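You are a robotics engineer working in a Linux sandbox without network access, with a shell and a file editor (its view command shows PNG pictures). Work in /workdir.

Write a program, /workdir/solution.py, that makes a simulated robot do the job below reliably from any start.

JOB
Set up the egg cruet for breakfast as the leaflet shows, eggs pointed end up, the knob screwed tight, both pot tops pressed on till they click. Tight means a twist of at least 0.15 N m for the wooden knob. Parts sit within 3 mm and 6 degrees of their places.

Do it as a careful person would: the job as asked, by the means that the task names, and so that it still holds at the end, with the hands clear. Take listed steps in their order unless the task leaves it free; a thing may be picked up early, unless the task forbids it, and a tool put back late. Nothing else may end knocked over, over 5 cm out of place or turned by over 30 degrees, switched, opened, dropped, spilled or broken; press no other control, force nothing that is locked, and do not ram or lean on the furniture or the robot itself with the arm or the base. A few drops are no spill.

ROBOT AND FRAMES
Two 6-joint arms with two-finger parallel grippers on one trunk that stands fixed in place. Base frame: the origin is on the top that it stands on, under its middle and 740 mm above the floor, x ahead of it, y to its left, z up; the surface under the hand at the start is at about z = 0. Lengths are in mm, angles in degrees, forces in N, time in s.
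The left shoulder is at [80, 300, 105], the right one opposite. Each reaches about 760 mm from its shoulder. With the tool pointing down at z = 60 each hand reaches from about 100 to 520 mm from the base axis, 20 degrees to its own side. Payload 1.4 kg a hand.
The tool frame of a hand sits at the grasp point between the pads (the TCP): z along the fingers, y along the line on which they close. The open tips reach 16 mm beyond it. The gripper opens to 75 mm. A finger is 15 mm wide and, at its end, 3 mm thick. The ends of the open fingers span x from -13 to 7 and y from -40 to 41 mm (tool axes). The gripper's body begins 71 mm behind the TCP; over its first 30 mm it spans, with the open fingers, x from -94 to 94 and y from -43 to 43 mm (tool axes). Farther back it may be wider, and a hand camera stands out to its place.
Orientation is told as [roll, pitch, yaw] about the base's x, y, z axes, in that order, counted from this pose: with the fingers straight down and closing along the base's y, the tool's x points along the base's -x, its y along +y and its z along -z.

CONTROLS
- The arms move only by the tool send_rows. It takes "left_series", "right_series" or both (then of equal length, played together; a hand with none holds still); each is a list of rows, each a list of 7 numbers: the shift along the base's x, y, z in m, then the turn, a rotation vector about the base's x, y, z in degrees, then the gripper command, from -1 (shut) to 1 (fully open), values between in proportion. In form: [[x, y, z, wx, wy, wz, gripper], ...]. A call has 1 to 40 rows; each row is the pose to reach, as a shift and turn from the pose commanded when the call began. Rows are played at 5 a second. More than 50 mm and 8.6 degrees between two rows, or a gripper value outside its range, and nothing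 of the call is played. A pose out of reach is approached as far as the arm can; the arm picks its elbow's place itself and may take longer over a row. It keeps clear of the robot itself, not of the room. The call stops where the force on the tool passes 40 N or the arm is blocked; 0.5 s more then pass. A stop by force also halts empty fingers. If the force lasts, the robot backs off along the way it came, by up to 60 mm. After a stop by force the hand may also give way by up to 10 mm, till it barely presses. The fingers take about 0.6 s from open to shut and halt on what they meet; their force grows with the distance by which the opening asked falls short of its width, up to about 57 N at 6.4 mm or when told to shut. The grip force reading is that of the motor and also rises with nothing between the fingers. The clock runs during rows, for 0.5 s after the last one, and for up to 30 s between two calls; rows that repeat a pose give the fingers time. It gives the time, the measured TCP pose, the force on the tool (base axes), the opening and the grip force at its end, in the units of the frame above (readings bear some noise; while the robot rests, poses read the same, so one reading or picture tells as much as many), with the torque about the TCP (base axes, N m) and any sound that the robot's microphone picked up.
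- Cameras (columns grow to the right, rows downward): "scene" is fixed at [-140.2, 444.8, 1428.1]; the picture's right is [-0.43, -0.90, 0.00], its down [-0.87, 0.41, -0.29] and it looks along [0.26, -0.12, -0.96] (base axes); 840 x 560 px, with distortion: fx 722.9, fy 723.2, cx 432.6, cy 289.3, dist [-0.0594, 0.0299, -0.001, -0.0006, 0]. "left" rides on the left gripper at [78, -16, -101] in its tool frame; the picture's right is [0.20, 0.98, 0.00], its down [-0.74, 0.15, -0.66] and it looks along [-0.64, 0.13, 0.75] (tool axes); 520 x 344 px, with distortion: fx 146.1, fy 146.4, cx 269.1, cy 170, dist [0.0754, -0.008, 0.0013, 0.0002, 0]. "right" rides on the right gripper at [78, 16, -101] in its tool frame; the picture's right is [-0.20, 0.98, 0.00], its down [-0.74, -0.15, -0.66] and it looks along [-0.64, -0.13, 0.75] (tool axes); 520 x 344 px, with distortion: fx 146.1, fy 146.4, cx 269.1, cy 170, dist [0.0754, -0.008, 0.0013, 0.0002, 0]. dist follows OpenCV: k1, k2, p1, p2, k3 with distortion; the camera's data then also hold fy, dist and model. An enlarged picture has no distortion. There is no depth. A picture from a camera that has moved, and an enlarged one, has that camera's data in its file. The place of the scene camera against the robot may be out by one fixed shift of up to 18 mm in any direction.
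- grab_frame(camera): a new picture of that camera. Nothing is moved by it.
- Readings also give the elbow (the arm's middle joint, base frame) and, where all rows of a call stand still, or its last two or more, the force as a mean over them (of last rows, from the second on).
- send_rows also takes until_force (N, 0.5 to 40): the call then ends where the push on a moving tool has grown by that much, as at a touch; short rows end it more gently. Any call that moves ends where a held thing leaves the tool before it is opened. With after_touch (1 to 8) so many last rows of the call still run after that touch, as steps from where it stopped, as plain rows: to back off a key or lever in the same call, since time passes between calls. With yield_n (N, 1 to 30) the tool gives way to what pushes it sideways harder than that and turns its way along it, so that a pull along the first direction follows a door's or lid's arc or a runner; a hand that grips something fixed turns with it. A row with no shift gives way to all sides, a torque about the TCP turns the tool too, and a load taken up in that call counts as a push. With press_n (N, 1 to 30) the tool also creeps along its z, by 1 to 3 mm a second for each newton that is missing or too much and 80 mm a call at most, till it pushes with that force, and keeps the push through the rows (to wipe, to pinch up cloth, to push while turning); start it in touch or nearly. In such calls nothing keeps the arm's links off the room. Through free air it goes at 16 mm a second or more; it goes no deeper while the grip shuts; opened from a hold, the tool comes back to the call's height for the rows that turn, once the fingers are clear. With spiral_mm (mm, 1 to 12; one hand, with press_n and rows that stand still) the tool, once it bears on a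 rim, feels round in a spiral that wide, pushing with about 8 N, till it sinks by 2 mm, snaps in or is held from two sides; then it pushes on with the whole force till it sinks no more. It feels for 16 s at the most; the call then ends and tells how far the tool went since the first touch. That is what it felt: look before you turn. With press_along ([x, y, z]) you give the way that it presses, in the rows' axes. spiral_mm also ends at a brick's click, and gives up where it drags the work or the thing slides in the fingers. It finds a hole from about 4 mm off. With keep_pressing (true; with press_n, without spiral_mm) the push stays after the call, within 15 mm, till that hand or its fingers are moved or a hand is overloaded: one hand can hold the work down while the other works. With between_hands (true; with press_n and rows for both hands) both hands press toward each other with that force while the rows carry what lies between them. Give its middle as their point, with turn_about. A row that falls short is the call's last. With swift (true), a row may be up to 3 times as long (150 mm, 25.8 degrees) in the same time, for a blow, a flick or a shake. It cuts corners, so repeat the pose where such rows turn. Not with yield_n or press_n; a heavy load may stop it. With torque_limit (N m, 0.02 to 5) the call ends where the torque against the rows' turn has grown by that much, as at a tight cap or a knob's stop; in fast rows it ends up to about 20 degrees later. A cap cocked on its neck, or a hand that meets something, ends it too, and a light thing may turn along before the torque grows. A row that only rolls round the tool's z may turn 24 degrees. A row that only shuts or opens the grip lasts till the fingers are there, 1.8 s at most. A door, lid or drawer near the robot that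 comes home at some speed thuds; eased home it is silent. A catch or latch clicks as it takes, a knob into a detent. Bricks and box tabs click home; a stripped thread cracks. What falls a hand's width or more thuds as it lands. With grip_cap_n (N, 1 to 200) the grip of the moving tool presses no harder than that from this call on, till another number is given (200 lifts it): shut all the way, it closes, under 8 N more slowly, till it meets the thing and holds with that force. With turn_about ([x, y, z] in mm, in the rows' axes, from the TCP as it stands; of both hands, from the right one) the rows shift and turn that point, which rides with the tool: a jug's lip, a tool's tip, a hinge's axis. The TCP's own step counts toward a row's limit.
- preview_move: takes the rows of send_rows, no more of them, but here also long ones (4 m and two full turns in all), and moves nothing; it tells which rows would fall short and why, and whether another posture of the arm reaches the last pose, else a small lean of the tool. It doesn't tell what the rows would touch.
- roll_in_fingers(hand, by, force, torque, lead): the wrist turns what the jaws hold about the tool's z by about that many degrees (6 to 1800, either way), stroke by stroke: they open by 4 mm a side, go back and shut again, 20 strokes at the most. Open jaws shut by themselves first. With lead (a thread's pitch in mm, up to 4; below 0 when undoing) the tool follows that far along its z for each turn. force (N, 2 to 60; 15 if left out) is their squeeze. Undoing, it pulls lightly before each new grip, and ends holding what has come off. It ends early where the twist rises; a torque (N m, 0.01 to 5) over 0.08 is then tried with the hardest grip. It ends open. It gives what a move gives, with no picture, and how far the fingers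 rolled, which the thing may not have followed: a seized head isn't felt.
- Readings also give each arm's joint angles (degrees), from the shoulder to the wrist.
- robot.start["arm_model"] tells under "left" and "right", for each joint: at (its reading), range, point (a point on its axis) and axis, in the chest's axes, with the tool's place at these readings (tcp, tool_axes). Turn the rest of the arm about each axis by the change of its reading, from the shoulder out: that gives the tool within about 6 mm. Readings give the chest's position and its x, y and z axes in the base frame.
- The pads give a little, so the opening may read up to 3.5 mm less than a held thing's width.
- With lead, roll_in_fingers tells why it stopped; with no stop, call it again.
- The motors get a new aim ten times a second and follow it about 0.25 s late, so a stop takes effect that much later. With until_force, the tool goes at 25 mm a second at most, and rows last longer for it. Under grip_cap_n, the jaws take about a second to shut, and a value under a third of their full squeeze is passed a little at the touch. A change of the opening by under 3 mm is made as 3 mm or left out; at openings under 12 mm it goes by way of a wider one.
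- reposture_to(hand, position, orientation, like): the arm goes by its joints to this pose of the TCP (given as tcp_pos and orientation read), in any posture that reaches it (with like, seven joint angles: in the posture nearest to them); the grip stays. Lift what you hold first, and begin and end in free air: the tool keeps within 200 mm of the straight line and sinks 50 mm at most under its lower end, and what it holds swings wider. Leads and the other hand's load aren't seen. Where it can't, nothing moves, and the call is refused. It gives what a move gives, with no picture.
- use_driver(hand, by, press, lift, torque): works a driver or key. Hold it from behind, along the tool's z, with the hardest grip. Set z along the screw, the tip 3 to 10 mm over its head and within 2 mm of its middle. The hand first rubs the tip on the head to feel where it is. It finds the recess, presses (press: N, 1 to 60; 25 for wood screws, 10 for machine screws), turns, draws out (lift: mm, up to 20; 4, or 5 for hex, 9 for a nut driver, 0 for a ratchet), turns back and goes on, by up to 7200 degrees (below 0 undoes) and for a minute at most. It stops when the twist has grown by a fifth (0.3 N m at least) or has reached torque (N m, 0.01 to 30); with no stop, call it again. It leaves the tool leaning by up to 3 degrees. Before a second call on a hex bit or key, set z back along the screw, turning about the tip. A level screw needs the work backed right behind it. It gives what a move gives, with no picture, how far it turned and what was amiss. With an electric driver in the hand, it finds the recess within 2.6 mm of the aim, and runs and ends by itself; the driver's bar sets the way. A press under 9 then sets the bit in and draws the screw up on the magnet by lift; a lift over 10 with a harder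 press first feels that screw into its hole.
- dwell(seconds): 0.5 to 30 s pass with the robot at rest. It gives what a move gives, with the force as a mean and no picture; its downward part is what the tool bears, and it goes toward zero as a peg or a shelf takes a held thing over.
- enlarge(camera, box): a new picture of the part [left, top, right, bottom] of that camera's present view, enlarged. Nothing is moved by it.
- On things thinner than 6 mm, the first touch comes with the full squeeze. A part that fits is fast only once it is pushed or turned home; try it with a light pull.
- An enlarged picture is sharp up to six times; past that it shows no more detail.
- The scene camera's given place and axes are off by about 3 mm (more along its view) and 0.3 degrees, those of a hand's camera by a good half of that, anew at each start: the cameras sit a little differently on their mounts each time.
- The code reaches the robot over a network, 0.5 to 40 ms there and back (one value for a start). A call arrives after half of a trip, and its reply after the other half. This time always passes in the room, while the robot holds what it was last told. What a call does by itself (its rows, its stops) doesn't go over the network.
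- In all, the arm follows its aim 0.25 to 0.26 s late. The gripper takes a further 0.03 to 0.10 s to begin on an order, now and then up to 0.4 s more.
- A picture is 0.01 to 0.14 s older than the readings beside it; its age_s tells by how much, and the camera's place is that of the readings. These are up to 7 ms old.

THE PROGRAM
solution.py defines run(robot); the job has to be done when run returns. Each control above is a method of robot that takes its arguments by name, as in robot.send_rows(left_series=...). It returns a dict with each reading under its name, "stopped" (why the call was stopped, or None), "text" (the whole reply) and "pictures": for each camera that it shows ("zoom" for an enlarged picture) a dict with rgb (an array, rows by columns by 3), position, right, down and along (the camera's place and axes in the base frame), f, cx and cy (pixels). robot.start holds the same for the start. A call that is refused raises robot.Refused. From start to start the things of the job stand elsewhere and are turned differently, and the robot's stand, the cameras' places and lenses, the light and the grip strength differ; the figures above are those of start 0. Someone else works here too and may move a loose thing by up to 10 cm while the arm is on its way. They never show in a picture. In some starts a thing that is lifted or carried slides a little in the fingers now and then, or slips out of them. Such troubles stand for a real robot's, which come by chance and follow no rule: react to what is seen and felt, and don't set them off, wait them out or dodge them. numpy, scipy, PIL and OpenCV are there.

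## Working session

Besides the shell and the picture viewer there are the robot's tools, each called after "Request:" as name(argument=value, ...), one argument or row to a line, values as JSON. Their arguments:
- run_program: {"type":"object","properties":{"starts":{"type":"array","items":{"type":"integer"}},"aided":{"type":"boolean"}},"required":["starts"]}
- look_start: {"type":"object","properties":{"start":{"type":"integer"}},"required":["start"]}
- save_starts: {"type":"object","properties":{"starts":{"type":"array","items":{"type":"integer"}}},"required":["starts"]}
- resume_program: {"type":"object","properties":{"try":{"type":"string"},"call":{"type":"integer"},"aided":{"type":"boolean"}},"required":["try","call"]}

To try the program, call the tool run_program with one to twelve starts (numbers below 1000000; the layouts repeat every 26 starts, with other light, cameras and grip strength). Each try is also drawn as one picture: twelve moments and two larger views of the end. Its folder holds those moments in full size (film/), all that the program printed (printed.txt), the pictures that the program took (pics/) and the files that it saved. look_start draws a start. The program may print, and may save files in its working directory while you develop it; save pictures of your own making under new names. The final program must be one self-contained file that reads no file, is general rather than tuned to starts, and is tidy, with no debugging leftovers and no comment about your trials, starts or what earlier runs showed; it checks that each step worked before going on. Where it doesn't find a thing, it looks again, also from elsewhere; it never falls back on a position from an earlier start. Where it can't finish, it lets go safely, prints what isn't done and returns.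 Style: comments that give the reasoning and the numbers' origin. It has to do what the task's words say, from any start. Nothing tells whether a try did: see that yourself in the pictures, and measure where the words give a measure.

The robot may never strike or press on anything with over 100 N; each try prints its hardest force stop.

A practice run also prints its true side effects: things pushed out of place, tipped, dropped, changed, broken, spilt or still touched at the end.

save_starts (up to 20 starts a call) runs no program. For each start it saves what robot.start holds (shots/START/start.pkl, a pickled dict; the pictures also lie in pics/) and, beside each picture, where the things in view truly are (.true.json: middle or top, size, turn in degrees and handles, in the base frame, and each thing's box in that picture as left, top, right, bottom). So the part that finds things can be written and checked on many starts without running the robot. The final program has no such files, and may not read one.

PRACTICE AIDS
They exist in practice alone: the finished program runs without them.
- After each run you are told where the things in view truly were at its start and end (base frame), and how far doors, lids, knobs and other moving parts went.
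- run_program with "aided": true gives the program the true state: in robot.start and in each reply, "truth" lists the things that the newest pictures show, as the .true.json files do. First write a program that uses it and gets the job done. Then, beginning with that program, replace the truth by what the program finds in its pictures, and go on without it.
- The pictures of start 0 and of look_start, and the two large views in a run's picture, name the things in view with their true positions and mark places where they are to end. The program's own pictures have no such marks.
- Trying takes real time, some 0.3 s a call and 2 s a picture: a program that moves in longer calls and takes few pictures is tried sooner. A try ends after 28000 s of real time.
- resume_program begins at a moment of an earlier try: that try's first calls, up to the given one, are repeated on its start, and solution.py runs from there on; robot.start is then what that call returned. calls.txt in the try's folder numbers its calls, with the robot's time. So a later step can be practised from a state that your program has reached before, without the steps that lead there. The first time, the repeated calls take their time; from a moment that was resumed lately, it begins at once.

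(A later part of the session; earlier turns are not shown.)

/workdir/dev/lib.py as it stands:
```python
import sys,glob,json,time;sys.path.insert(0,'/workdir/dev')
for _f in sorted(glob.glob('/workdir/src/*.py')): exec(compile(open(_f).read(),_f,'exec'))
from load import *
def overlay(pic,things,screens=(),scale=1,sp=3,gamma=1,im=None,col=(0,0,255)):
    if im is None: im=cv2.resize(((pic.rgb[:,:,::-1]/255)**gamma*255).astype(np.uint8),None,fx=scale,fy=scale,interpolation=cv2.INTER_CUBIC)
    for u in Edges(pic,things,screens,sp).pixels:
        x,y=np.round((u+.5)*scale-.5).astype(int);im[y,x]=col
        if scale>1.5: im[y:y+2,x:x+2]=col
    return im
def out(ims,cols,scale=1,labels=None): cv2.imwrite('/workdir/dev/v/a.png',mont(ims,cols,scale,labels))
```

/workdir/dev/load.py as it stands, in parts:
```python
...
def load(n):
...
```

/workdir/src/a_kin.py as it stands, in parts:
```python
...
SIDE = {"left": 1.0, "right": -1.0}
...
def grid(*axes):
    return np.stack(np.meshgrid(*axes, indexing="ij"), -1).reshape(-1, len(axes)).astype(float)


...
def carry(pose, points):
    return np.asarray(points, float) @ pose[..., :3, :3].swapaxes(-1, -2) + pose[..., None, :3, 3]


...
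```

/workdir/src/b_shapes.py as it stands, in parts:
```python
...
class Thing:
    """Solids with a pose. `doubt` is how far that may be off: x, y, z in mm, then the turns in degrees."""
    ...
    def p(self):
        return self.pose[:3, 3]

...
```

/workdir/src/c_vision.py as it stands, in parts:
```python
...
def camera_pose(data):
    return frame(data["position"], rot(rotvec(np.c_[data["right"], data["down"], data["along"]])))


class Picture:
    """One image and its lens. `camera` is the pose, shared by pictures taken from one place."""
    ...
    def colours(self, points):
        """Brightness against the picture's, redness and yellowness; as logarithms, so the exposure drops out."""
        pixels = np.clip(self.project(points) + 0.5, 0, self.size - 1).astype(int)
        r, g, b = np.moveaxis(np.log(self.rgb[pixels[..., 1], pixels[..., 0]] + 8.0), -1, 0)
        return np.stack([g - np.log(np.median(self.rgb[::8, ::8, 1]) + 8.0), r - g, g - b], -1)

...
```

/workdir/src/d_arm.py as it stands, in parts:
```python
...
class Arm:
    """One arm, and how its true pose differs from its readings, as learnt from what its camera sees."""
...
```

View /workdir/dev/v/a.png

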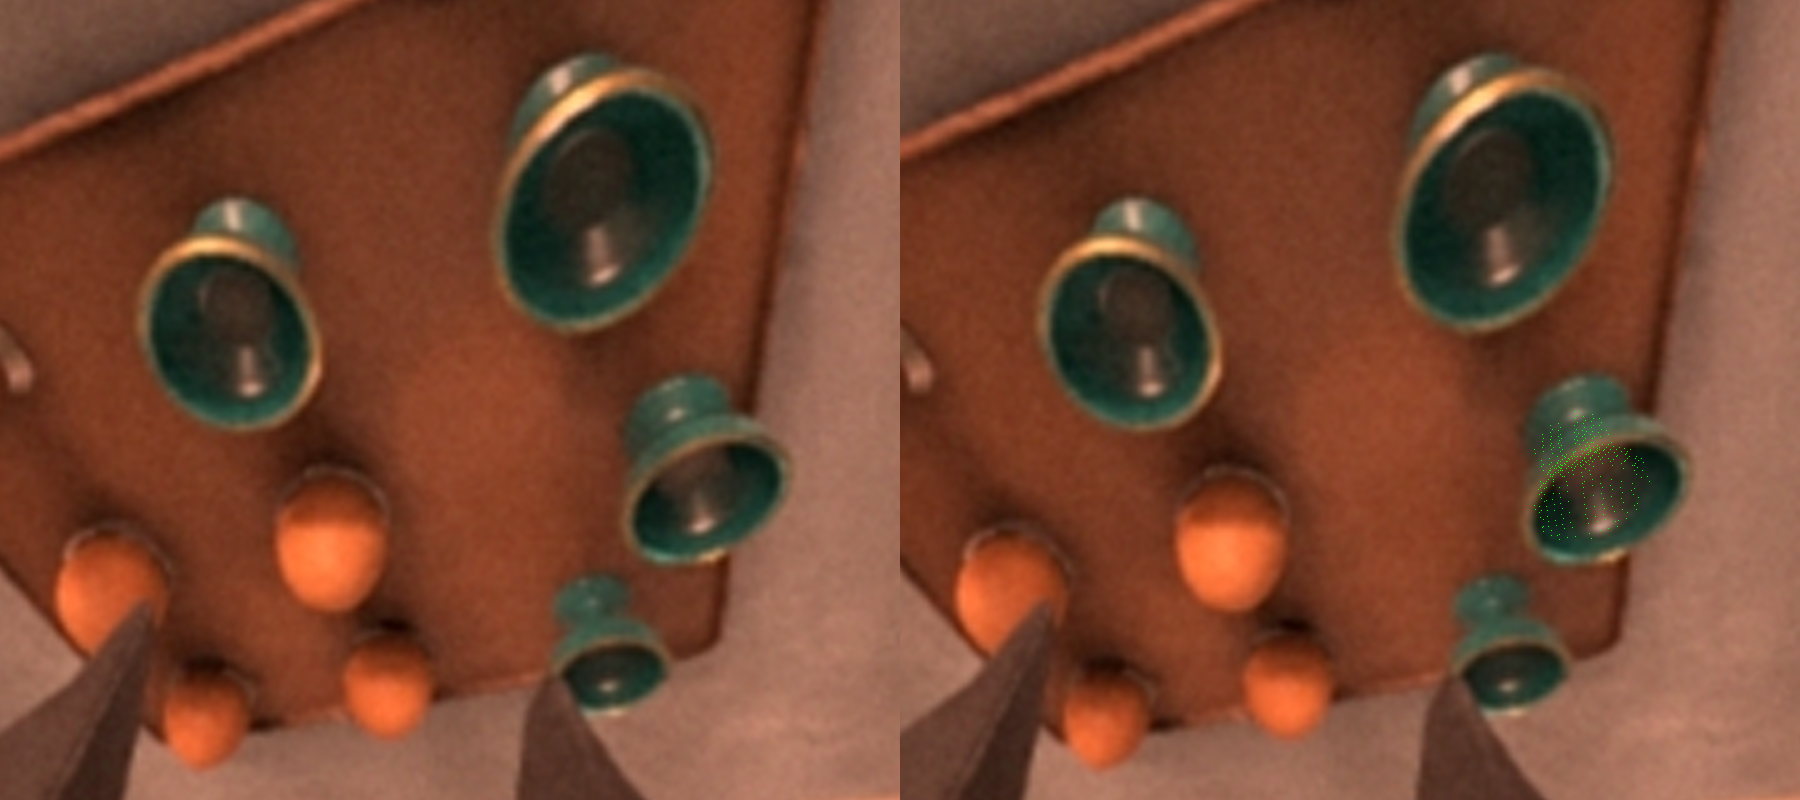

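```bash
cd /workdir; cat src/a_kin.py src/d_arm.py
```

```text
import collections
import copy
import functools
import itertools

import cv2
import numpy as np
from numpy.linalg import inv, norm
from scipy import linalg, ndimage
from scipy.sparse.csgraph import dijkstra
from scipy.spatial import ConvexHull, cKDTree
from scipy.spatial.transform import Rotation

# ---------------------------------------------------------------- poses and kinematics

X, Y, Z = np.eye(3)
SIDE = {"left": 1.0, "right": -1.0}


class Trouble(Exception):
    """A step did not go as planned."""


class Lost(Trouble):
    """The pictures do not show what was expected."""


class Slipped(Trouble):
    """A part is no longer in the fingers."""


class Hopeless(Lost):
    """Even a full search found no part, or no way to take it."""


def rot(vector):
    """Rotation matrices of rotation vectors in degrees."""
    vector = np.radians(np.asarray(vector, float))
    return Rotation.from_rotvec(vector.reshape(-1, 3)).as_matrix().reshape(vector.shape + (3,))


def rotvec(matrix):
    vector = Rotation.from_matrix(matrix[..., :3, :3].reshape(-1, 3, 3)).as_rotvec()
    return np.degrees(vector).reshape(matrix.shape[:-2] + (3,))


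def unit(v):
    v = np.asarray(v, float)
    return v / np.maximum(norm(v, axis=-1, keepdims=True), 1e-12)


def wrap(angle, period=360.0):
    return (angle + period / 2) % period - period / 2


def grid(*axes):
    return np.stack(np.meshgrid(*axes, indexing="ij"), -1).reshape(-1, len(axes)).astype(float)


def frame(p=(0, 0, 0), R=np.eye(3)):
    """4 x 4 poses; like most helpers here it takes one or a whole stack."""
    p = np.asarray(p, float)
    pose = np.zeros(np.broadcast_shapes(p.shape[:-1], R.shape[:-2]) + (4, 4))
    pose[..., :3, :3], pose[..., :3, 3], pose[..., 3, 3] = R, p, 1.0
    return pose


def turn(axis, angle):
    return frame(R=rot(np.multiply.outer(angle, axis)))


def shift(axis, length):
    return frame(np.multiply.outer(length, axis))


def carry(pose, points):
    return np.asarray(points, float) @ pose[..., :3, :3].swapaxes(-1, -2) + pose[..., None, :3, 3]


def change(start, end):
    """Shift and rotation vector from one pose to another, in base axes."""
    return np.concatenate([end[..., :3, 3] - start[..., :3, 3], rotvec(end @ inv(start))], -1)


def moved(pose, by):
    return frame(pose[..., :3, 3] + by[..., :3], rot(by[..., 3:]) @ pose[..., :3, :3])


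def yaw_of(pose):
    return np.degrees(np.arctan2(-pose[..., 0, 1], pose[..., 1, 1]))


def tilt_of(pose):
    return np.degrees(np.arccos(np.clip(pose[..., 2, 2], -1, 1)))


FINGERS_DOWN = turn(Y, 180.0)


def aim(heading, lean):
    """Jaws closing level; the fingers point down and by `lean` toward the heading."""
    return turn(Z, heading) @ turn(Y, -np.asarray(lean)) @ FINGERS_DOWN


# From robot.start["arm_model"]: the way from joint to joint with upper arm upright, forearm level and
# fingers down; each joint's axis, its angle in that posture, and its range.
LINKS = np.array([(0, 0, 105), (20, 0, 0), (0, 0, 264), (245, 0, 60), (0, 0, -74), (0, 0, 0), (-44, 0, -166.25)])
AXES = np.array([Z, Y, Y, Y, X, Z])
SQUARE = np.array([0, 0, 90, 90, 0, 0])
LOW, HIGH = np.array([-148, -88, 2, -88, -88, -118]), np.array([148, 118, 175, 88, 88, 118])
UPPER, FORE, DROP = norm(LINKS[2:5], axis=1)
FORE_BEND = np.degrees(np.arctan2(LINKS[3, 2], LINKS[3, 0]))


def chain(q):
    """Poses of the six joints and then of the tool, from the arm's foot."""
    poses = [np.eye(4)]
    for k in range(6):
        poses.append(poses[-1] @ frame(LINKS[k]) @ turn(AXES[k], q[..., k] - SQUARE[k]))
    return poses[1:] + [poses[-1] @ frame(LINKS[6]) @ FINGERS_DOWN]


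def joints_for(tool):
    """The inverse of `chain`, elbow up; a pose out of reach gives a stretched elbow."""
    wrist = tool @ inv(frame(LINKS[6]) @ FINGERS_DOWN)
    x, y, z = np.moveaxis(wrist[..., :3, 3] - LINKS[0], -1, 0)
    swing = np.arctan2(y, x)
    M = turn(Z, -np.degrees(swing)) @ wrist
    pitch, roll = np.arctan2(M[..., 0, 2], M[..., 2, 2]), np.arctan2(M[..., 1, 0], M[..., 1, 1])
    tilt = np.arcsin(np.clip(-M[..., 1, 2], -1, 1))
    r, z = np.hypot(x, y) - LINKS[1, 0] + DROP * np.sin(pitch), z + DROP * np.cos(pitch)
    bend = np.arccos(np.clip((r * r + z * z - UPPER ** 2 - FORE ** 2) / (2 * UPPER * FORE), -1, 1))
    shoulder = np.arctan2(r, z) - np.arctan2(FORE * np.sin(bend), UPPER + FORE * np.cos(bend))
    elbow = bend + np.radians(FORE_BEND)
    return np.degrees(np.stack([swing, shoulder, elbow, np.pi + pitch - shoulder - elbow, tilt, roll], -1))


def slack(q):
    """Degrees left to the nearest joint stop, or to the stretched elbow, near which the arm no longer follows its rows.

    The command lies a centimetre over the sagging arm, so it is the more stretched the steeper the arm points upward.
    """
    bend = q[..., 2] - FORE_BEND
    steepness = np.maximum(90 - q[..., 1] - bend / 2, 10)
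    return np.minimum(np.minimum(q - LOW, HIGH - q).min(-1), (bend - 6 - 0.4 * steepness) / 3)


# ---------------------------------------------------------------- the arms

def own_room(q):
    """How far the hand is from where the robot refuses to bring it nearer its own shoulder (fitted to preview_move)."""
    poses = chain(q)
    shoulder, elbow = poses[1][..., :3, 3], poses[2][..., :3, 3]
    lens, tips, palm = np.moveaxis(carry(poses[-1], [(78, 0, -101), (-30, 0, 19), (-34, 0, -57)]), -2, 0)
    along = np.clip(((lens - shoulder) * (elbow - shoulder)).sum(-1, keepdims=True) / UPPER ** 2, 0, 1)
    gaps = (lens - shoulder - along * (elbow - shoulder), lens - shoulder, tips - shoulder, palm - 87 * Z)
    return np.min([norm(gap, axis=-1) - least for gap, least in zip(gaps, (62, 72, 95, 131))], axis=0)


def rows_along(corners, speed=1.0):
    """Joint angles row by row along straight legs; `speed` 1 is 30 mm or 6.5 degrees a row, eased at both ends."""
    fine = np.concatenate([np.linspace(a, b, 12) for a, b in zip(corners, corners[1:])])
    tools = chain(fine)[-1]
    steps = change(tools[:-1], tools[1:])
    way = np.r_[0, np.cumsum(np.max([norm(steps[:, :3], axis=1) / 30, norm(steps[:, 3:], axis=1) / 6.5,
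                                     np.abs(np.diff(fine, axis=0)).max(1) / 9], axis=0) + 1e-9)] / speed
    strides = np.r_[0.3, 0.65, np.ones(max(int(way[-1] - 0.8), 0)), 0.6, 0.25]
    marks = np.cumsum(strides) / strides.sum() * way[-1]
    return np.stack([np.interp(marks, way, angles) for angles in fine.T], 1)


class Arm:
    """One arm, and how its true pose differs from its readings, as learnt from what its camera sees."""

    # How far off these may be at first: the foot's place and turn, the six joint zeros, the hand on the wrist.
    DOUBT = np.array([12, 12, 8, 0.6, 0.6, 0.6, 1.2, 1.2, 1.5, 2.5, 2.5, 3.0, 0.8, 0.8, 0.8, 0.2, 0.2, 0.2])
    # What no model foretells (degrees a joint): play in the gears, most in the first, and give under load.
    PLAY = np.array([0.2, 0.12, 0.15, 0.2, 0.2, 0.2])
    # Stiffness of the joints in N mm a degree, from how far they yielded while pressing.
    SPRINGS = np.array([1400, 1400, 1400, 350, 350, 350])

    def __init__(self, robot, hand):
        self.robot, self.hand = robot, hand
        self.foot, self.heard = frame((60.0, 300.0 * SIDE[hand], 0.0)), ""
        self.note(robot.start)
        self.mount = inv(self.foot @ chain(self.q)[-1]) @ camera_pose(robot.start["pictures"][hand])
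        self.errors, self.covariance, self.sightings = np.zeros(18), np.diag(self.DOUBT ** 2), []
        self.rest = np.eye(4)
        self.jaws, self.held, self.in_hand, self.album = 75.0, None, None, []

    def note(self, reply):
        def value(name):
            return np.array(reply[f"{self.hand}_{name}"], float)

        read = frame(value("tcp_pos"), Rotation.from_euler("xyz", value("orientation"), degrees=True).as_matrix())
        self.q = joints_for(inv(self.foot) @ read @ FINGERS_DOWN)
        self.width, self.force, self.torque = float(value("width")), value("force"), value("wrist_torque")
        self.reply = reply
        self.heard += str(reply.get("heard") or "")
        if reply.get("stopped") or reply.get("heard"):  #DEV
            say("  !!", self.hand, reply.get("stopped"), reply.get("heard"), self.width, self.force)  #DEV

    @property
    def clicked(self):
        return "snap" in self.heard or "click" in self.heard

    def model(self, q, errors):
        return moved(self.foot, errors[..., :6]) @ chain(q + errors[..., 6:12])[-1] @ moved(np.eye(4), errors[..., 12:])

    def tool_at(self, q):
        return self.rest @ self.model(q, self.errors)

    @property
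    def tool(self):
        return self.tool_at(self.q)

    def joints(self, tool):
        """The readings at which the tool is truly at this pose."""
        foot, wrist = self.rest @ moved(self.foot, self.errors[:6]), moved(np.eye(4), self.errors[12:])
        return joints_for(inv(foot) @ tool @ inv(wrist)) - self.errors[6:12]

    def slack(self, q):
        return np.minimum(slack(q), slack(q + self.errors[6:12]))

    def slopes(self, q):
        """The camera's poses at these readings, and how each of the errors moves them."""
        errors = self.errors + np.r_[np.zeros((1, 18)), 0.01 * np.eye(18)]
        cameras = self.model(q[:, None], errors) @ self.mount
        return cameras[:, 0], 100 * change(cameras[:, :1], cameras[:, 1:]).swapaxes(1, 2)

    def noise(self, slopes):
        play = slopes[..., 6:12] * self.PLAY
        return play @ play.swapaxes(-1, -2) + np.diag([0.4] * 3 + [0.08] * 3) ** 2

    def camera(self):
        slopes = self.slopes(self.q[None])[1][0]
        return Thing("camera", self.tool @ self.mount, np.linalg.cholesky(slopes @ self.covariance @ slopes.T + self.noise(slopes)))

    def learn(self, camera):
        """Fits the errors to all sightings, one for each posture; what is left of the newest holds till the arm travels on."""
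        self.sightings = [s for s in self.sightings if np.abs(s[0] - self.q).max() > 8] + [(self.q, camera.pose, camera.covariance)]
        q, seen, covariance = (np.array(column) for column in zip(*self.sightings))
        for step in range(4):
            cameras, slopes = self.slopes(q)
            whiten = inv(np.linalg.cholesky(4 * covariance + self.noise(slopes)))
            J, miss = whiten @ slopes, whiten @ change(cameras, seen)[..., None]
            trust = 1 / np.sqrt(1 + (step > 1) * (miss ** 2).sum(1, keepdims=True) / 15)
            J, miss = (J * trust).reshape(-1, 18), (miss * trust).ravel()
            self.covariance = inv(J.T @ J + np.diag(self.DOUBT ** -2.0))
            self.errors = self.errors + self.covariance @ (J.T @ miss - self.errors / self.DOUBT ** 2)
        self.rest = camera.pose @ inv(self.model(self.q, self.errors) @ self.mount)

    def body(self, q):
        """Rough hulls of upper arm, forearm and hand at these readings."""
        poses = [self.foot @ pose for pose in chain(q)]
        ball = 52 * unit(grid(*[(-1, 0, 1)] * 3))
        limbs = [Hull(np.r_[ball + a[:3, 3], ball + b[:3, 3]]) for a, b in zip(poses[1:4], poses[2:5])]
        return Thing("arm", solids=limbs + [Hull(carry(poses[-1], hand_points(75)))], margin=10.0)

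    def play(self, path, **options):
        """Sends joint angles as rows, counted from the readings, so that the sag under the command is kept.

        Returns False if the call was stopped. 20 rows a call stay under half a turn, as a rotation vector must.
        """
        tools = chain(np.vstack([self.q, path]))[-1]
        for k in range(0, len(tools) - 1, 20):
            steps = change(tools[k], tools[k + 1:k + 21])
            rows = np.c_[steps[:, :3] / 1000, steps[:, 3:], np.full(len(steps), self.jaws / 37.5 - 1)]
            self.note(self.robot.send_rows(**{f"{self.hand}_series": rows.round(6).tolist()}, **options))
            if self.held and "left the tool" in str(self.reply["stopped"]):
                raise Slipped(f"the {self.held.name} has slipped out")
            if self.reply["stopped"]:
                return False
        return True

    def set_jaws(self, opening, **options):
        self.jaws = float(np.clip(opening, 0, 75))
        self.play([self.q] * 2, **options)

    def line(self, target, stride=10.0, **options):
        """A straight move, `stride` mm a row, slowing at its end. A small correction lands best as one row."""
        start = self.tool
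        way = change(start, target)
        rows = max(norm(way[:3]) / stride, norm(way[3:]) / 5)
        strides = np.r_[np.ones(int(rows) + 1), [0.5, 0.25] * int(norm(way[:3]) > 4)]
        return self.play(self.joints(moved(start, np.outer(np.cumsum(strides) / strides.sum(), way))), **options)

    def settle(self, target):
        """Comes down on a nearby pose from 6 mm above it, the first joint always from the same side.

        The joints stick and the gears have play; arriving alike each time, they also err alike.
        """
        start = self.tool
        way = change(start, shift(Z, 6.0) @ target)
        rows = int(max(norm(way[:3]) / 10, norm(way[3:]) / 5)) + 2
        lead = moved(start, np.outer(np.arange(1, rows + 1) / rows, way))
        path = self.joints(np.r_[lead, shift(Z, (6, 5, 3.7, 2.5, 1.3, 0.4, 0)) @ target])
        path[rows - 1:rows + 2, 0] += (0.7, 0.35, 0.1)
        return self.play(path)

    def rise(self, by, stride=10.0, **options):
        return self.line(shift(Z, by) @ self.tool, stride, **options)

    def levers(self):
        """How many mm the tool rises for a radian of each joint."""
        return (chain(self.q + np.degrees(1e-3) * np.eye(6))[-1][:, 2, 3] - chain(self.q)[-1][2, 3]) * 1e3

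    def give(self):
        """How many mm the tool yields to a newton from below."""
        return np.radians(self.levers() ** 2 / self.SPRINGS).sum()

    def pressing(self, newtons):
        """The change of the joints' aims that presses straight down. Merely aiming lower would also push the soft arm's hand outward."""
        return -newtons * self.levers() / self.SPRINGS

    def nudge(self, by, rows):
        return self.play(self.q + np.outer(np.sin(np.pi / 2 * np.arange(1, rows + 1) / rows), by))

    def bear(self, newtons):
        return self.nudge(self.pressing(newtons), int(abs(newtons) / 2.5) + 1)
```

Request:
save_starts(
  starts=[1001,1002,1003,1004,1005,1006,1007,1008,1009,1010,1011,1012,1013,1014,1015,1016,1017,1018,1019,1020],
)

```text
shots/1001: start.pkl, pics/000_scene.true.json, pics/000_right.true.json, pics/000_left.true.json
shots/1002: start.pkl, pics/000_scene.true.json, pics/000_right.true.json, pics/000_left.true.json
shots/1003: start.pkl, pics/000_scene.true.json, pics/000_right.true.json, pics/000_left.true.json
shots/1004: start.pkl, pics/000_scene.true.json, pics/000_right.true.json, pics/000_left.true.json
shots/1005: start.pkl, pics/000_scene.true.json, pics/000_right.true.json, pics/000_left.true.json
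shots/1006: start.pkl, pics/000_scene.true.json, pics/000_right.true.json, pics/000_left.true.json
shots/1007: start.pkl, pics/000_scene.true.json, pics/000_right.true.json, pics/000_left.true.json
shots/1008: start.pkl, pics/000_scene.true.json, pics/000_right.true.json, pics/000_left.true.json
shots/1009: start.pkl, pics/000_scene.true.json, pics/000_right.true.json, pics/000_left.true.json
shots/1010: start.pkl, pics/000_scene.true.json, pics/000_right.true.json, pics/000_left.true.json
shots/1011: start.pkl, pics/000_scene.true.json, pics/000_right.true.json, pics/000_left.true.json
shots/1012: start.pkl, pics/000_scene.true.json, pics/000_right.true.json, pics/000_left.true.json
shots/1013: start.pkl, pics/000_scene.true.json, pics/000_right.true.json, pics/000_left.true.json
shots/1014: start.pkl, pics/000_scene.true.json, pics/000_right.true.json, pics/000_left.true.json
shots/1015: start.pkl, pics/000_scene.true.json, pics/000_right.true.json, pics/000_left.true.json
shots/1016: start.pkl, pics/000_scene.true.json, pics/000_right.true.json, pics/000_left.true.json
shots/1017: start.pkl, pics/000_scene.true.json, pics/000_right.true.json, pics/000_left.true.json
shots/1018: start.pkl, pics/000_scene.true.json, pics/000_right.true.json, pics/000_left.true.json
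shots/1019: start.pkl, pics/000_scene.true.json, pics/000_right.true.json, pics/000_left.true.json
shots/1020: start.pkl, pics/000_scene.true.json, pics/000_right.true.json, pics/000_left.true.json
```

Request:
save_starts(
  starts=[1021,1022,1023,1024,1025,1026,1027,1028,1029,1030,1031,1032,1033,1034,1035,1036,1037,1038,1039,1040],
)

```text
shots/1021: start.pkl, pics/000_scene.true.json, pics/000_right.true.json, pics/000_left.true.json
shots/1022: start.pkl, pics/000_scene.true.json, pics/000_right.true.json, pics/000_left.true.json
shots/1023: start.pkl, pics/000_scene.true.json, pics/000_right.true.json, pics/000_left.true.json
shots/1024: start.pkl, pics/000_scene.true.json, pics/000_right.true.json, pics/000_left.true.json
shots/1025: start.pkl, pics/000_scene.true.json, pics/000_right.true.json, pics/000_left.true.json
shots/1026: start.pkl, pics/000_scene.true.json, pics/000_right.true.json, pics/000_left.true.json
shots/1027: start.pkl, pics/000_scene.true.json, pics/000_right.true.json, pics/000_left.true.json
shots/1028: start.pkl, pics/000_scene.true.json, pics/000_right.true.json, pics/000_left.true.json
shots/1029: start.pkl, pics/000_scene.true.json, pics/000_right.true.json, pics/000_left.true.json
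shots/1030: start.pkl, pics/000_scene.true.json, pics/000_right.true.json, pics/000_left.true.json
shots/1031: start.pkl, pics/000_scene.true.json, pics/000_right.true.json, pics/000_left.true.json
shots/1032: start.pkl, pics/000_scene.true.json, pics/000_right.true.json, pics/000_left.true.json
shots/1033: start.pkl, pics/000_scene.true.json, pics/000_right.true.json, pics/000_left.true.json
shots/1034: start.pkl, pics/000_scene.true.json, pics/000_right.true.json, pics/000_left.true.json
shots/1035: start.pkl, pics/000_scene.true.json, pics/000_right.true.json, pics/000_left.true.json
shots/1036: start.pkl, pics/000_scene.true.json, pics/000_right.true.json, pics/000_left.true.json
shots/1037: start.pkl, pics/000_scene.true.json, pics/000_right.true.json, pics/000_left.true.json
shots/1038: start.pkl, pics/000_scene.true.json, pics/000_right.true.json, pics/000_left.true.json
shots/1039: start.pkl, pics/000_scene.true.json, pics/000_right.true.json, pics/000_left.true.json
shots/1040: start.pkl, pics/000_scene.true.json, pics/000_right.true.json, pics/000_left.true.json
```

Request:
save_starts(
  starts=[1041,1042,1043,1044,1045,1046,1047,1048,1049,1050,1051,1052,1053,1054,1055,1056,1057,1058,1059,58],
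)

```text
shots/1041: start.pkl, pics/000_scene.true.json, pics/000_right.true.json, pics/000_left.true.json
shots/1042: start.pkl, pics/000_scene.true.json, pics/000_right.true.json, pics/000_left.true.json
shots/1043: start.pkl, pics/000_scene.true.json, pics/000_right.true.json, pics/000_left.true.json
shots/1044: start.pkl, pics/000_scene.true.json, pics/000_right.true.json, pics/000_left.true.json
shots/1045: start.pkl, pics/000_scene.true.json, pics/000_right.true.json, pics/000_left.true.json
shots/1046: start.pkl, pics/000_scene.true.json, pics/000_right.true.json, pics/000_left.true.json
shots/1047: start.pkl, pics/000_scene.true.json, pics/000_right.true.json, pics/000_left.true.json
shots/1048: start.pkl, pics/000_scene.true.json, pics/000_right.true.json, pics/000_left.true.json
shots/1049: start.pkl, pics/000_scene.true.json, pics/000_right.true.json, pics/000_left.true.json
shots/1050: start.pkl, pics/000_scene.true.json, pics/000_right.true.json, pics/000_left.true.json
shots/1051: start.pkl, pics/000_scene.true.json, pics/000_right.true.json, pics/000_left.true.json
shots/1052: start.pkl, pics/000_scene.true.json, pics/000_right.true.json, pics/000_left.true.json
shots/1053: start.pkl, pics/000_scene.true.json, pics/000_right.true.json, pics/000_left.true.json
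shots/1054: start.pkl, pics/000_scene.true.json, pics/000_right.true.json, pics/000_left.true.json
shots/1055: start.pkl, pics/000_scene.true.json, pics/000_right.true.json, pics/000_left.true.json
shots/1056: start.pkl, pics/000_scene.true.json, pics/000_right.true.json, pics/000_left.true.json
shots/1057: start.pkl, pics/000_scene.true.json, pics/000_right.true.json, pics/000_left.true.json
shots/1058: start.pkl, pics/000_scene.true.json, pics/000_right.true.json, pics/000_left.true.json
shots/1059: start.pkl, pics/000_scene.true.json, pics/000_right.true.json, pics/000_left.true.json
shots/58: start.pkl, pics/000_scene.true.json, pics/000_right.true.json, pics/000_left.true.json
```

```bash
cd /workdir; export OMP_NUM_THREADS=1; cat > dev/t35.py <<'E'
exec(open('/workdir/dev/lib.py').read())
class R: pass
rows=[];ims=[]
for d in sorted(glob.glob('/workdir/shots/*'),key=lambda x:int(x.split('/')[-1])):
    r=R();r.start=pickle.load(open(d+'/start.pkl','rb'));n=int(d.split('/')[-1]);o=[]
    sc=Picture(r.start['pictures']['scene'],Thing('camera',camera_pose(r.start['pictures']['scene'])))
    pts=[]
    for h in SIDE:
        a=Arm(r,h);p=Picture(r.start['pictures'][h],Thing('camera',a.mount))
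        o.append(np.median(p.colours(grid(np.arange(-60,10,5),np.arange(-35,36,5),-66)),axis=0))
        pts.append(carry(a.tool,grid(np.arange(-60,-25,4),np.arange(-20,21,4),np.arange(-200,-70,10))))
    o.append(np.median(sc.colours(np.concatenate(pts)),axis=0))
    T=json.load(open(d+'/pics/000_scene.true.json'));T=T if isinstance(T,list) else T.get('things',T)
    for nm in('leaflet','base'):
        t=[t for t in T if nm in t['name']]
        o.append(np.median(sc.colours(np.array(t[0]['centre'])+grid(range(-30,31,3),range(-30,31,3),0)),axis=0) if t and 'centre' in t[0] else np.zeros(3))
    print(n,n%26,*o);rows.append(np.concatenate(o))
print(np.percentile(rows,[0,5,50,95,100],axis=0))
E
sed -i 's/^exec(open(.\/workdir\/dev\/lib.py.).read())/&\nsay=print/' dev/t35.py; python dev/t35.py | sort -k2,2n -k1,1n | cut -c1-140
```

```text
[[-1.14 -0.09 -0.12 -1.32 -0.08 -0.08 -1.04 -0.06 -0.1   0.    0.    0.   -0.88 -0.05 -0.08]
 [-1.09 -0.05 -0.07 -1.21 -0.04 -0.07 -0.95 -0.04 -0.08  0.    0.    0.   -0.83 -0.02 -0.02]
0 0 [-0.87  0.   -0.05] [-1.25  0.   -0.07] [-0.72  0.   -0.05] [0. 0. 0.] [-0.84  0.02 -0.04]
1014 0 [-0.85  0.05  0.06] [-1.11  0.    0.04] [0.04 0.02 0.02] [0. 0. 0.] [-0.85  0.03  0.05]
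1040 0 [-0.84  0.03  0.  ] [-1.32  0.    0.  ] [0.07 0.03 0.  ] [0. 0. 0.] [0.15 0.07 0.1 ]
 [-0.93  0.02  0.   -1.03  0.02  0.    0.07  0.01 -0.02  0.    0.    0.   -0.03  0.04  0.07]
 [-0.8   0.07  0.06 -0.85  0.08  0.07  0.33  0.07  0.04  0.    0.    0.    0.3   0.11  0.13]
 [-0.69  0.45  0.25 -0.77  0.24  0.11  0.71  0.11  0.07  0.    0.    0.    0.38  0.19  0.18]]
1 1 [-0.97  0.04  0.  ] [-1.11  0.   -0.05] [ 0.28  0.02 -0.04] [0. 0. 0.] [0.   0.05 0.04]
1015 1 [-0.95  0.05  0.  ] [-0.9   0.03 -0.01] [0.12 0.03 0.  ] [0. 0. 0.] [-0.17  0.05  0.08]
1041 1 [-0.99  0.    0.  ] [-1.15 -0.02 -0.03] [ 0.29  0.   -0.03] [0. 0. 0.] [-0.02  0.03  0.05]
2 2 [-0.86 -0.02 -0.08] [-0.95  0.   -0.03] [ 0.3  -0.03 -0.06] [0. 0. 0.] [-0.23  0.    0.02]
1016 2 [-0.96  0.02 -0.04] [-1.    0.03 -0.03] [-0.6   0.   -0.04] [0. 0. 0.] [-0.05  0.03  0.07]
1042 2 [-1.05  0.03  0.  ] [-1.04  0.24  0.11] [ 0.15 -0.   -0.05] [0. 0. 0.] [-0.16  0.03  0.04]
3 3 [-0.94  0.06  0.04] [-1.09  0.05  0.03] [0.12 0.05 0.03] [0. 0. 0.] [0.02 0.1  0.14]
1017 3 [-0.99  0.02  0.01] [-1.23  0.02 -0.02] [-0.18 -0.01 -0.03] [0. 0. 0.] [0.29 0.03 0.07]
1043 3 [-0.93  0.07  0.06] [-1.13  0.06  0.05] [0.23 0.07 0.05] [0. 0. 0.] [0.01 0.11 0.16]
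4 4 [-0.69  0.03 -0.02] [-1.14 -0.02 -0.07] [ 0.16 -0.   -0.03] [0. 0. 0.] [0.12 0.03 0.05]
1018 4 [-0.83  0.03  0.  ] [-1.09  0.05  0.  ] [0.21 0.09 0.02] [0. 0. 0.] [0.09 0.13 0.13]
1044 4 [-0.69 -0.09 -0.1 ] [-1.15  0.   -0.06] [-0.87  0.06 -0.03] [0. 0. 0.] [-0.01  0.09  0.07]
5 5 [-0.95 -0.02 -0.03] [-0.97 -0.04 -0.04] [-0.93 -0.03 -0.04] [0. 0. 0.] [-0.88 -0.01  0.  ]
1019 5 [-0.96  0.02 -0.03] [-0.99  0.04 -0.02] [-0.69  0.   -0.04] [0. 0. 0.] [-0.01  0.03  0.05]
1045 5 [-0.91  0.09  0.05] [-0.92  0.09  0.02] [-0.61  0.06  0.01] [0. 0. 0.] [0.1  0.1  0.11]
6 6 [-0.84 -0.02  0.  ] [-0.77  0.05  0.  ] [-0.84  0.06  0.  ] [0. 0. 0.] [-0.56  0.05  0.07]
58 6 [-0.96  0.45  0.25] [-0.91  0.08  0.06] [0.17 0.01 0.  ] [0. 0. 0.] [-0.01  0.06  0.11]
1020 6 [-0.91 -0.03 -0.07] [-0.89 -0.03 -0.06] [-0.85  0.   -0.08] [0. 0. 0.] [-0.31  0.   -0.02]
1046 6 [-0.82  0.05  0.02] [-0.89  0.08  0.1 ] [-0.91  0.05  0.03] [0. 0. 0.] [-0.37  0.06  0.1 ]
7 7 [-0.84  0.03 -0.02] [-0.87  0.04 -0.02] [-0.36  0.01 -0.02] [0. 0. 0.] [0.01 0.05 0.07]
1021 7 [-0.82  0.01  0.02] [-0.96  0.06  0.07] [0.23 0.   0.02] [0. 0. 0.] [-0.22  0.04  0.11]
1047 7 [-0.9   0.01 -0.02] [-0.84  0.04  0.  ] [ 0.26  0.03 -0.  ] [0. 0. 0.] [0.06 0.07 0.09]
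8 8 [-0.94 -0.05 -0.03] [-1.09  0.02  0.02] [-0.6   0.   -0.03] [0. 0. 0.] [-0.15  0.01  0.04]
1022 8 [-0.98  0.06  0.01] [-1.11  0.07  0.05] [0.15 0.09 0.04] [0. 0. 0.] [-0.83  0.11  0.08]
1048 8 [-0.96  0.03 -0.02] [-1.13 -0.04 -0.04] [ 0.16 -0.02 -0.05] [0. 0. 0.] [0.04 0.01 0.03]
9 9 [-1.08  0.03 -0.04] [-1.11  0.06 -0.03] [ 0.23  0.03 -0.04] [0. 0. 0.] [-0.03  0.06  0.05]
1023 9 [-1.07 -0.04  0.  ] [-1.05  0.04  0.  ] [ 0.19  0.04 -0.02] [0. 0. 0.] [-0.02  0.07  0.07]
1049 9 [-1.05  0.02 -0.04] [-1.17  0.03 -0.02] [-0.58  0.01 -0.02] [0. 0. 0.] [-0.06  0.05  0.08]
10 10 [-0.86 -0.03 -0.1 ] [-0.99  0.   -0.08] [ 0.18 -0.04 -0.1 ] [0. 0. 0.] [ 0.02 -0.01  0.  ]
1024 10 [-0.95  0.03  0.01] [-0.9   0.04  0.02] [-0.48  0.01  0.02] [0. 0. 0.] [0.09 0.06 0.13]
1050 10 [-0.9   0.05  0.01] [-0.99  0.03  0.  ] [ 0.15  0.03 -0.04] [0. 0. 0.] [-0.12  0.07  0.05]
11 11 [-0.82  0.02 -0.02] [-0.94  0.03 -0.02] [-0.85  0.02  0.  ] [0. 0. 0.] [-0.05  0.05  0.1 ]
1025 11 [-0.89 -0.01 -0.05] [-0.92  0.07  0.  ] [-0.6   0.04 -0.04] [0. 0. 0.] [-0.16  0.08  0.06]
1051 11 [-0.87  0.01  0.05] [-1.02  0.03  0.07] [-0.75  0.05  0.06] [0. 0. 0.] [-0.14  0.08  0.15]
12 12 [-1.12  0.   -0.05] [-1.12  0.02 -0.06] [ 0.32  0.01 -0.03] [0. 0. 0.] [0.   0.04 0.05]
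1026 12 [-1.04  0.01  0.02] [-1.    0.04  0.02] [-0.98  0.02  0.  ] [0. 0. 0.] [0.12 0.04 0.09]
1052 12 [-1.09  0.02  0.  ] [-1.03  0.03  0.02] [0.2  0.02 0.04] [0. 0. 0.] [-0.06  0.05  0.12]
13 13 [-1.06  0.   -0.04] [-1.2  -0.01 -0.07] [ 0.26  0.02 -0.06] [0. 0. 0.] [-0.02  0.05  0.03]
1001 13 [-1.04  0.02 -0.02] [-1.06  0.03  0.  ] [-0.64  0.01  0.  ] [0. 0. 0.] [-0.21  0.03  0.08]
1027 13 [-1.14  0.02  0.04] [-1.11 -0.03  0.  ] [0.31 0.01 0.02] [0. 0. 0.] [-0.16  0.04  0.11]
1053 13 [-1.1   0.   -0.03] [-1.08  0.01  0.  ] [ 0.33  0.01 -0.01] [0. 0. 0.] [-0.19  0.03  0.07]
14 14 [-0.86  0.   -0.06] [-1.07 -0.03 -0.06] [-0.84 -0.01 -0.07] [0. 0. 0.] [-0.01  0.01 -0.05]
1002 14 [-1.07  0.05  0.03] [-1.06  0.07  0.08] [-0.77  0.09  0.04] [0. 0. 0.] [0.3  0.09 0.04]
1028 14 [-0.87  0.    0.  ] [-1.13  0.02  0.  ] [-0.89  0.   -0.02] [0. 0. 0.] [-0.64  0.19  0.13]
1054 14 [-0.93 -0.02 -0.03] [-1.16 -0.03 -0.03] [-0.78 -0.01 -0.03] [0. 0. 0.] [-0.78  0.01 -0.02]
15 15 [-0.81  0.05  0.03] [-1.    0.1   0.04] [0.71 0.01 0.  ] [0. 0. 0.] [0.15 0.06 0.11]
1003 15 [-0.79 -0.02  0.  ] [-1.16  0.    0.02] [0.35 0.01 0.01] [0. 0. 0.] [0.27 0.05 0.11]
1029 15 [-0.8  -0.02 -0.05] [-1.2  -0.03 -0.07] [ 0.32 -0.03 -0.06] [0. 0. 0.] [0.26 0.01 0.03]
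1055 15 [-0.85  0.04  0.01] [-1.15  0.05  0.01] [ 0.49  0.02 -0.02] [0. 0. 0.] [0.38 0.05 0.07]
16 16 [-0.99  0.02  0.02] [-0.97 -0.08 -0.07] [-0.85  0.   -0.01] [0. 0. 0.] [0.16 0.03 0.09]
1004 16 [-0.98  0.   -0.02] [-0.95  0.   -0.04] [-0.92 -0.05 -0.07] [0. 0. 0.] [ 0.3  -0.02  0.02]
1030 16 [-0.88  0.   -0.05] [-0.87  0.   -0.05] [-0.79 -0.06 -0.08] [0. 0. 0.] [ 0.05 -0.03  0.  ]
1056 16 [-0.88  0.   -0.03] [-0.89  0.   -0.02] [-0.91 -0.02 -0.06] [0. 0. 0.] [-0.83 -0.02 -0.04]
17 17 [-0.87 -0.06 -0.04] [-1.   -0.07 -0.05] [-0.46  0.02  0.02] [0. 0. 0.] [-0.37  0.03  0.08]
1005 17 [-0.85  0.02 -0.02] [-0.97  0.01 -0.02] [ 0.28 -0.01 -0.03] [0. 0. 0.] [-0.15  0.02  0.06]
1031 17 [-0.82  0.   -0.03] [-0.99  0.02  0.  ] [ 0.21 -0.01 -0.03] [0. 0. 0.] [-0.14  0.02  0.06]
1057 17 [-0.85  0.02  0.  ] [-0.84  0.   -0.02] [0.16 0.01 0.  ] [0. 0. 0.] [-0.14  0.05  0.1 ]
18 18 [-1.11  0.06  0.02] [-1.15  0.06  0.02] [0.31 0.11 0.03] [0. 0. 0.] [-0.1   0.13  0.11]
1006 18 [-1.02  0.    0.06] [-1.01  0.    0.05] [0.25 0.   0.01] [0. 0. 0.] [-0.13  0.04  0.1 ]
1032 18 [-1.05 -0.05 -0.03] [-1.1  -0.04 -0.03] [ 0.19  0.01 -0.02] [0. 0. 0.] [0.04 0.03 0.07]
1058 18 [-0.96  0.03  0.  ] [-1.16  0.07  0.02] [ 0.17 -0.05 -0.09] [0. 0. 0.] [ 0.08 -0.03  0.  ]
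19 19 [-0.94  0.   -0.03] [-0.82 -0.01 -0.04] [-0.74  0.03 -0.02] [0. 0. 0.] [-0.25  0.07  0.08]
1007 19 [-0.93  0.02  0.  ] [-1.    0.02 -0.02] [-0.95  0.02  0.  ] [0. 0. 0.] [-0.63  0.04  0.08]
1033 19 [-1.03  0.05  0.02] [-1.03  0.04  0.  ] [-0.41  0.04  0.  ] [0. 0. 0.] [0.11 0.08 0.11]
1059 19 [-0.99  0.07  0.06] [-0.9   0.07  0.04] [0.1  0.05 0.02] [0. 0. 0.] [-0.14  0.09  0.12]
20 20 [-0.89 -0.08 -0.12] [-1.23  0.   -0.08] [ 0.35 -0.01 -0.09] [0. 0. 0.] [ 0.34  0.02 -0.02]
1008 20 [-0.81 -0.02 -0.04] [-1.21  0.    0.01] [ 0.14 -0.02 -0.02] [0. 0. 0.] [0.03 0.02 0.08]
1034 20 [-0.8  -0.03 -0.03] [-1.15 -0.02  0.  ] [ 0.07  0.01 -0.02] [0. 0. 0.] [0.3  0.03 0.06]
21 21 [-1.   -0.03 -0.01] [-0.81 -0.02  0.  ] [ 0.15 -0.    0.01] [0. 0. 0.] [0.06 0.03 0.11]
1009 21 [-1.02  0.03  0.03] [-0.92  0.06  0.02] [-1.03  0.08  0.03] [0. 0. 0.] [0.09 0.08 0.02]
1035 21 [-0.89  0.04  0.  ] [-1.08  0.04  0.  ] [-0.94  0.05  0.01] [0. 0. 0.] [0.31 0.04 0.  ]
22 22 [-1.04 -0.02 -0.06] [-0.91 -0.02 -0.06] [ 0.12 -0.04 -0.07] [0. 0. 0.] [ 0.23 -0.01  0.02]
1010 22 [-1.04  0.05  0.09] [-0.91  0.04  0.07] [-0.62  0.05  0.07] [0. 0. 0.] [0.11 0.09 0.18]
1036 22 [-0.97  0.07  0.06] [-0.98  0.03  0.02] [-0.69  0.03 -0.01] [0. 0. 0.] [-0.36  0.03  0.07]
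23 23 [-0.93 -0.04 -0.05] [-1.01 -0.02 -0.07] [ 0.24 -0.06 -0.08] [0. 0. 0.] [-0.12 -0.05 -0.01]
1011 23 [-0.92 -0.02 -0.01] [-1.07  0.06  0.04] [-0.45  0.01 -0.02] [0. 0. 0.] [0.06 0.04 0.08]
1037 23 [-0.91  0.01  0.  ] [-1.01  0.    0.  ] [-0.7   0.02 -0.01] [0. 0. 0.] [-0.08  0.06  0.09]
24 24 [-0.99 -0.03 -0.03] [-1.    0.09  0.03] [-0.6  -0.02 -0.03] [0. 0. 0.] [-0.18  0.03  0.08]
1012 24 [-1.   -0.02 -0.06] [-1.13  0.   -0.06] [-0.98 -0.02 -0.09] [0. 0. 0.] [-0.87  0.   -0.08]
1038 24 [-1.08  0.05  0.04] [-0.98  0.03  0.03] [-1.04  0.02  0.  ] [0. 0. 0.] [0.36 0.05 0.08]
25 25 [-0.86  0.02 -0.04] [-1.09  0.   -0.07] [ 0.12 -0.03 -0.07] [0. 0. 0.] [-0.15  0.    0.02]
1013 25 [-0.85  0.06  0.02] [-1.08  0.05  0.02] [-0.94  0.04 -0.05] [0. 0. 0.] [-0.25  0.07  0.03]
1039 25 [-0.77  0.02  0.  ] [-1.19  0.   -0.05] [ 0.12  0.03 -0.06] [0. 0. 0.] [-0.2   0.05  0.01]
```

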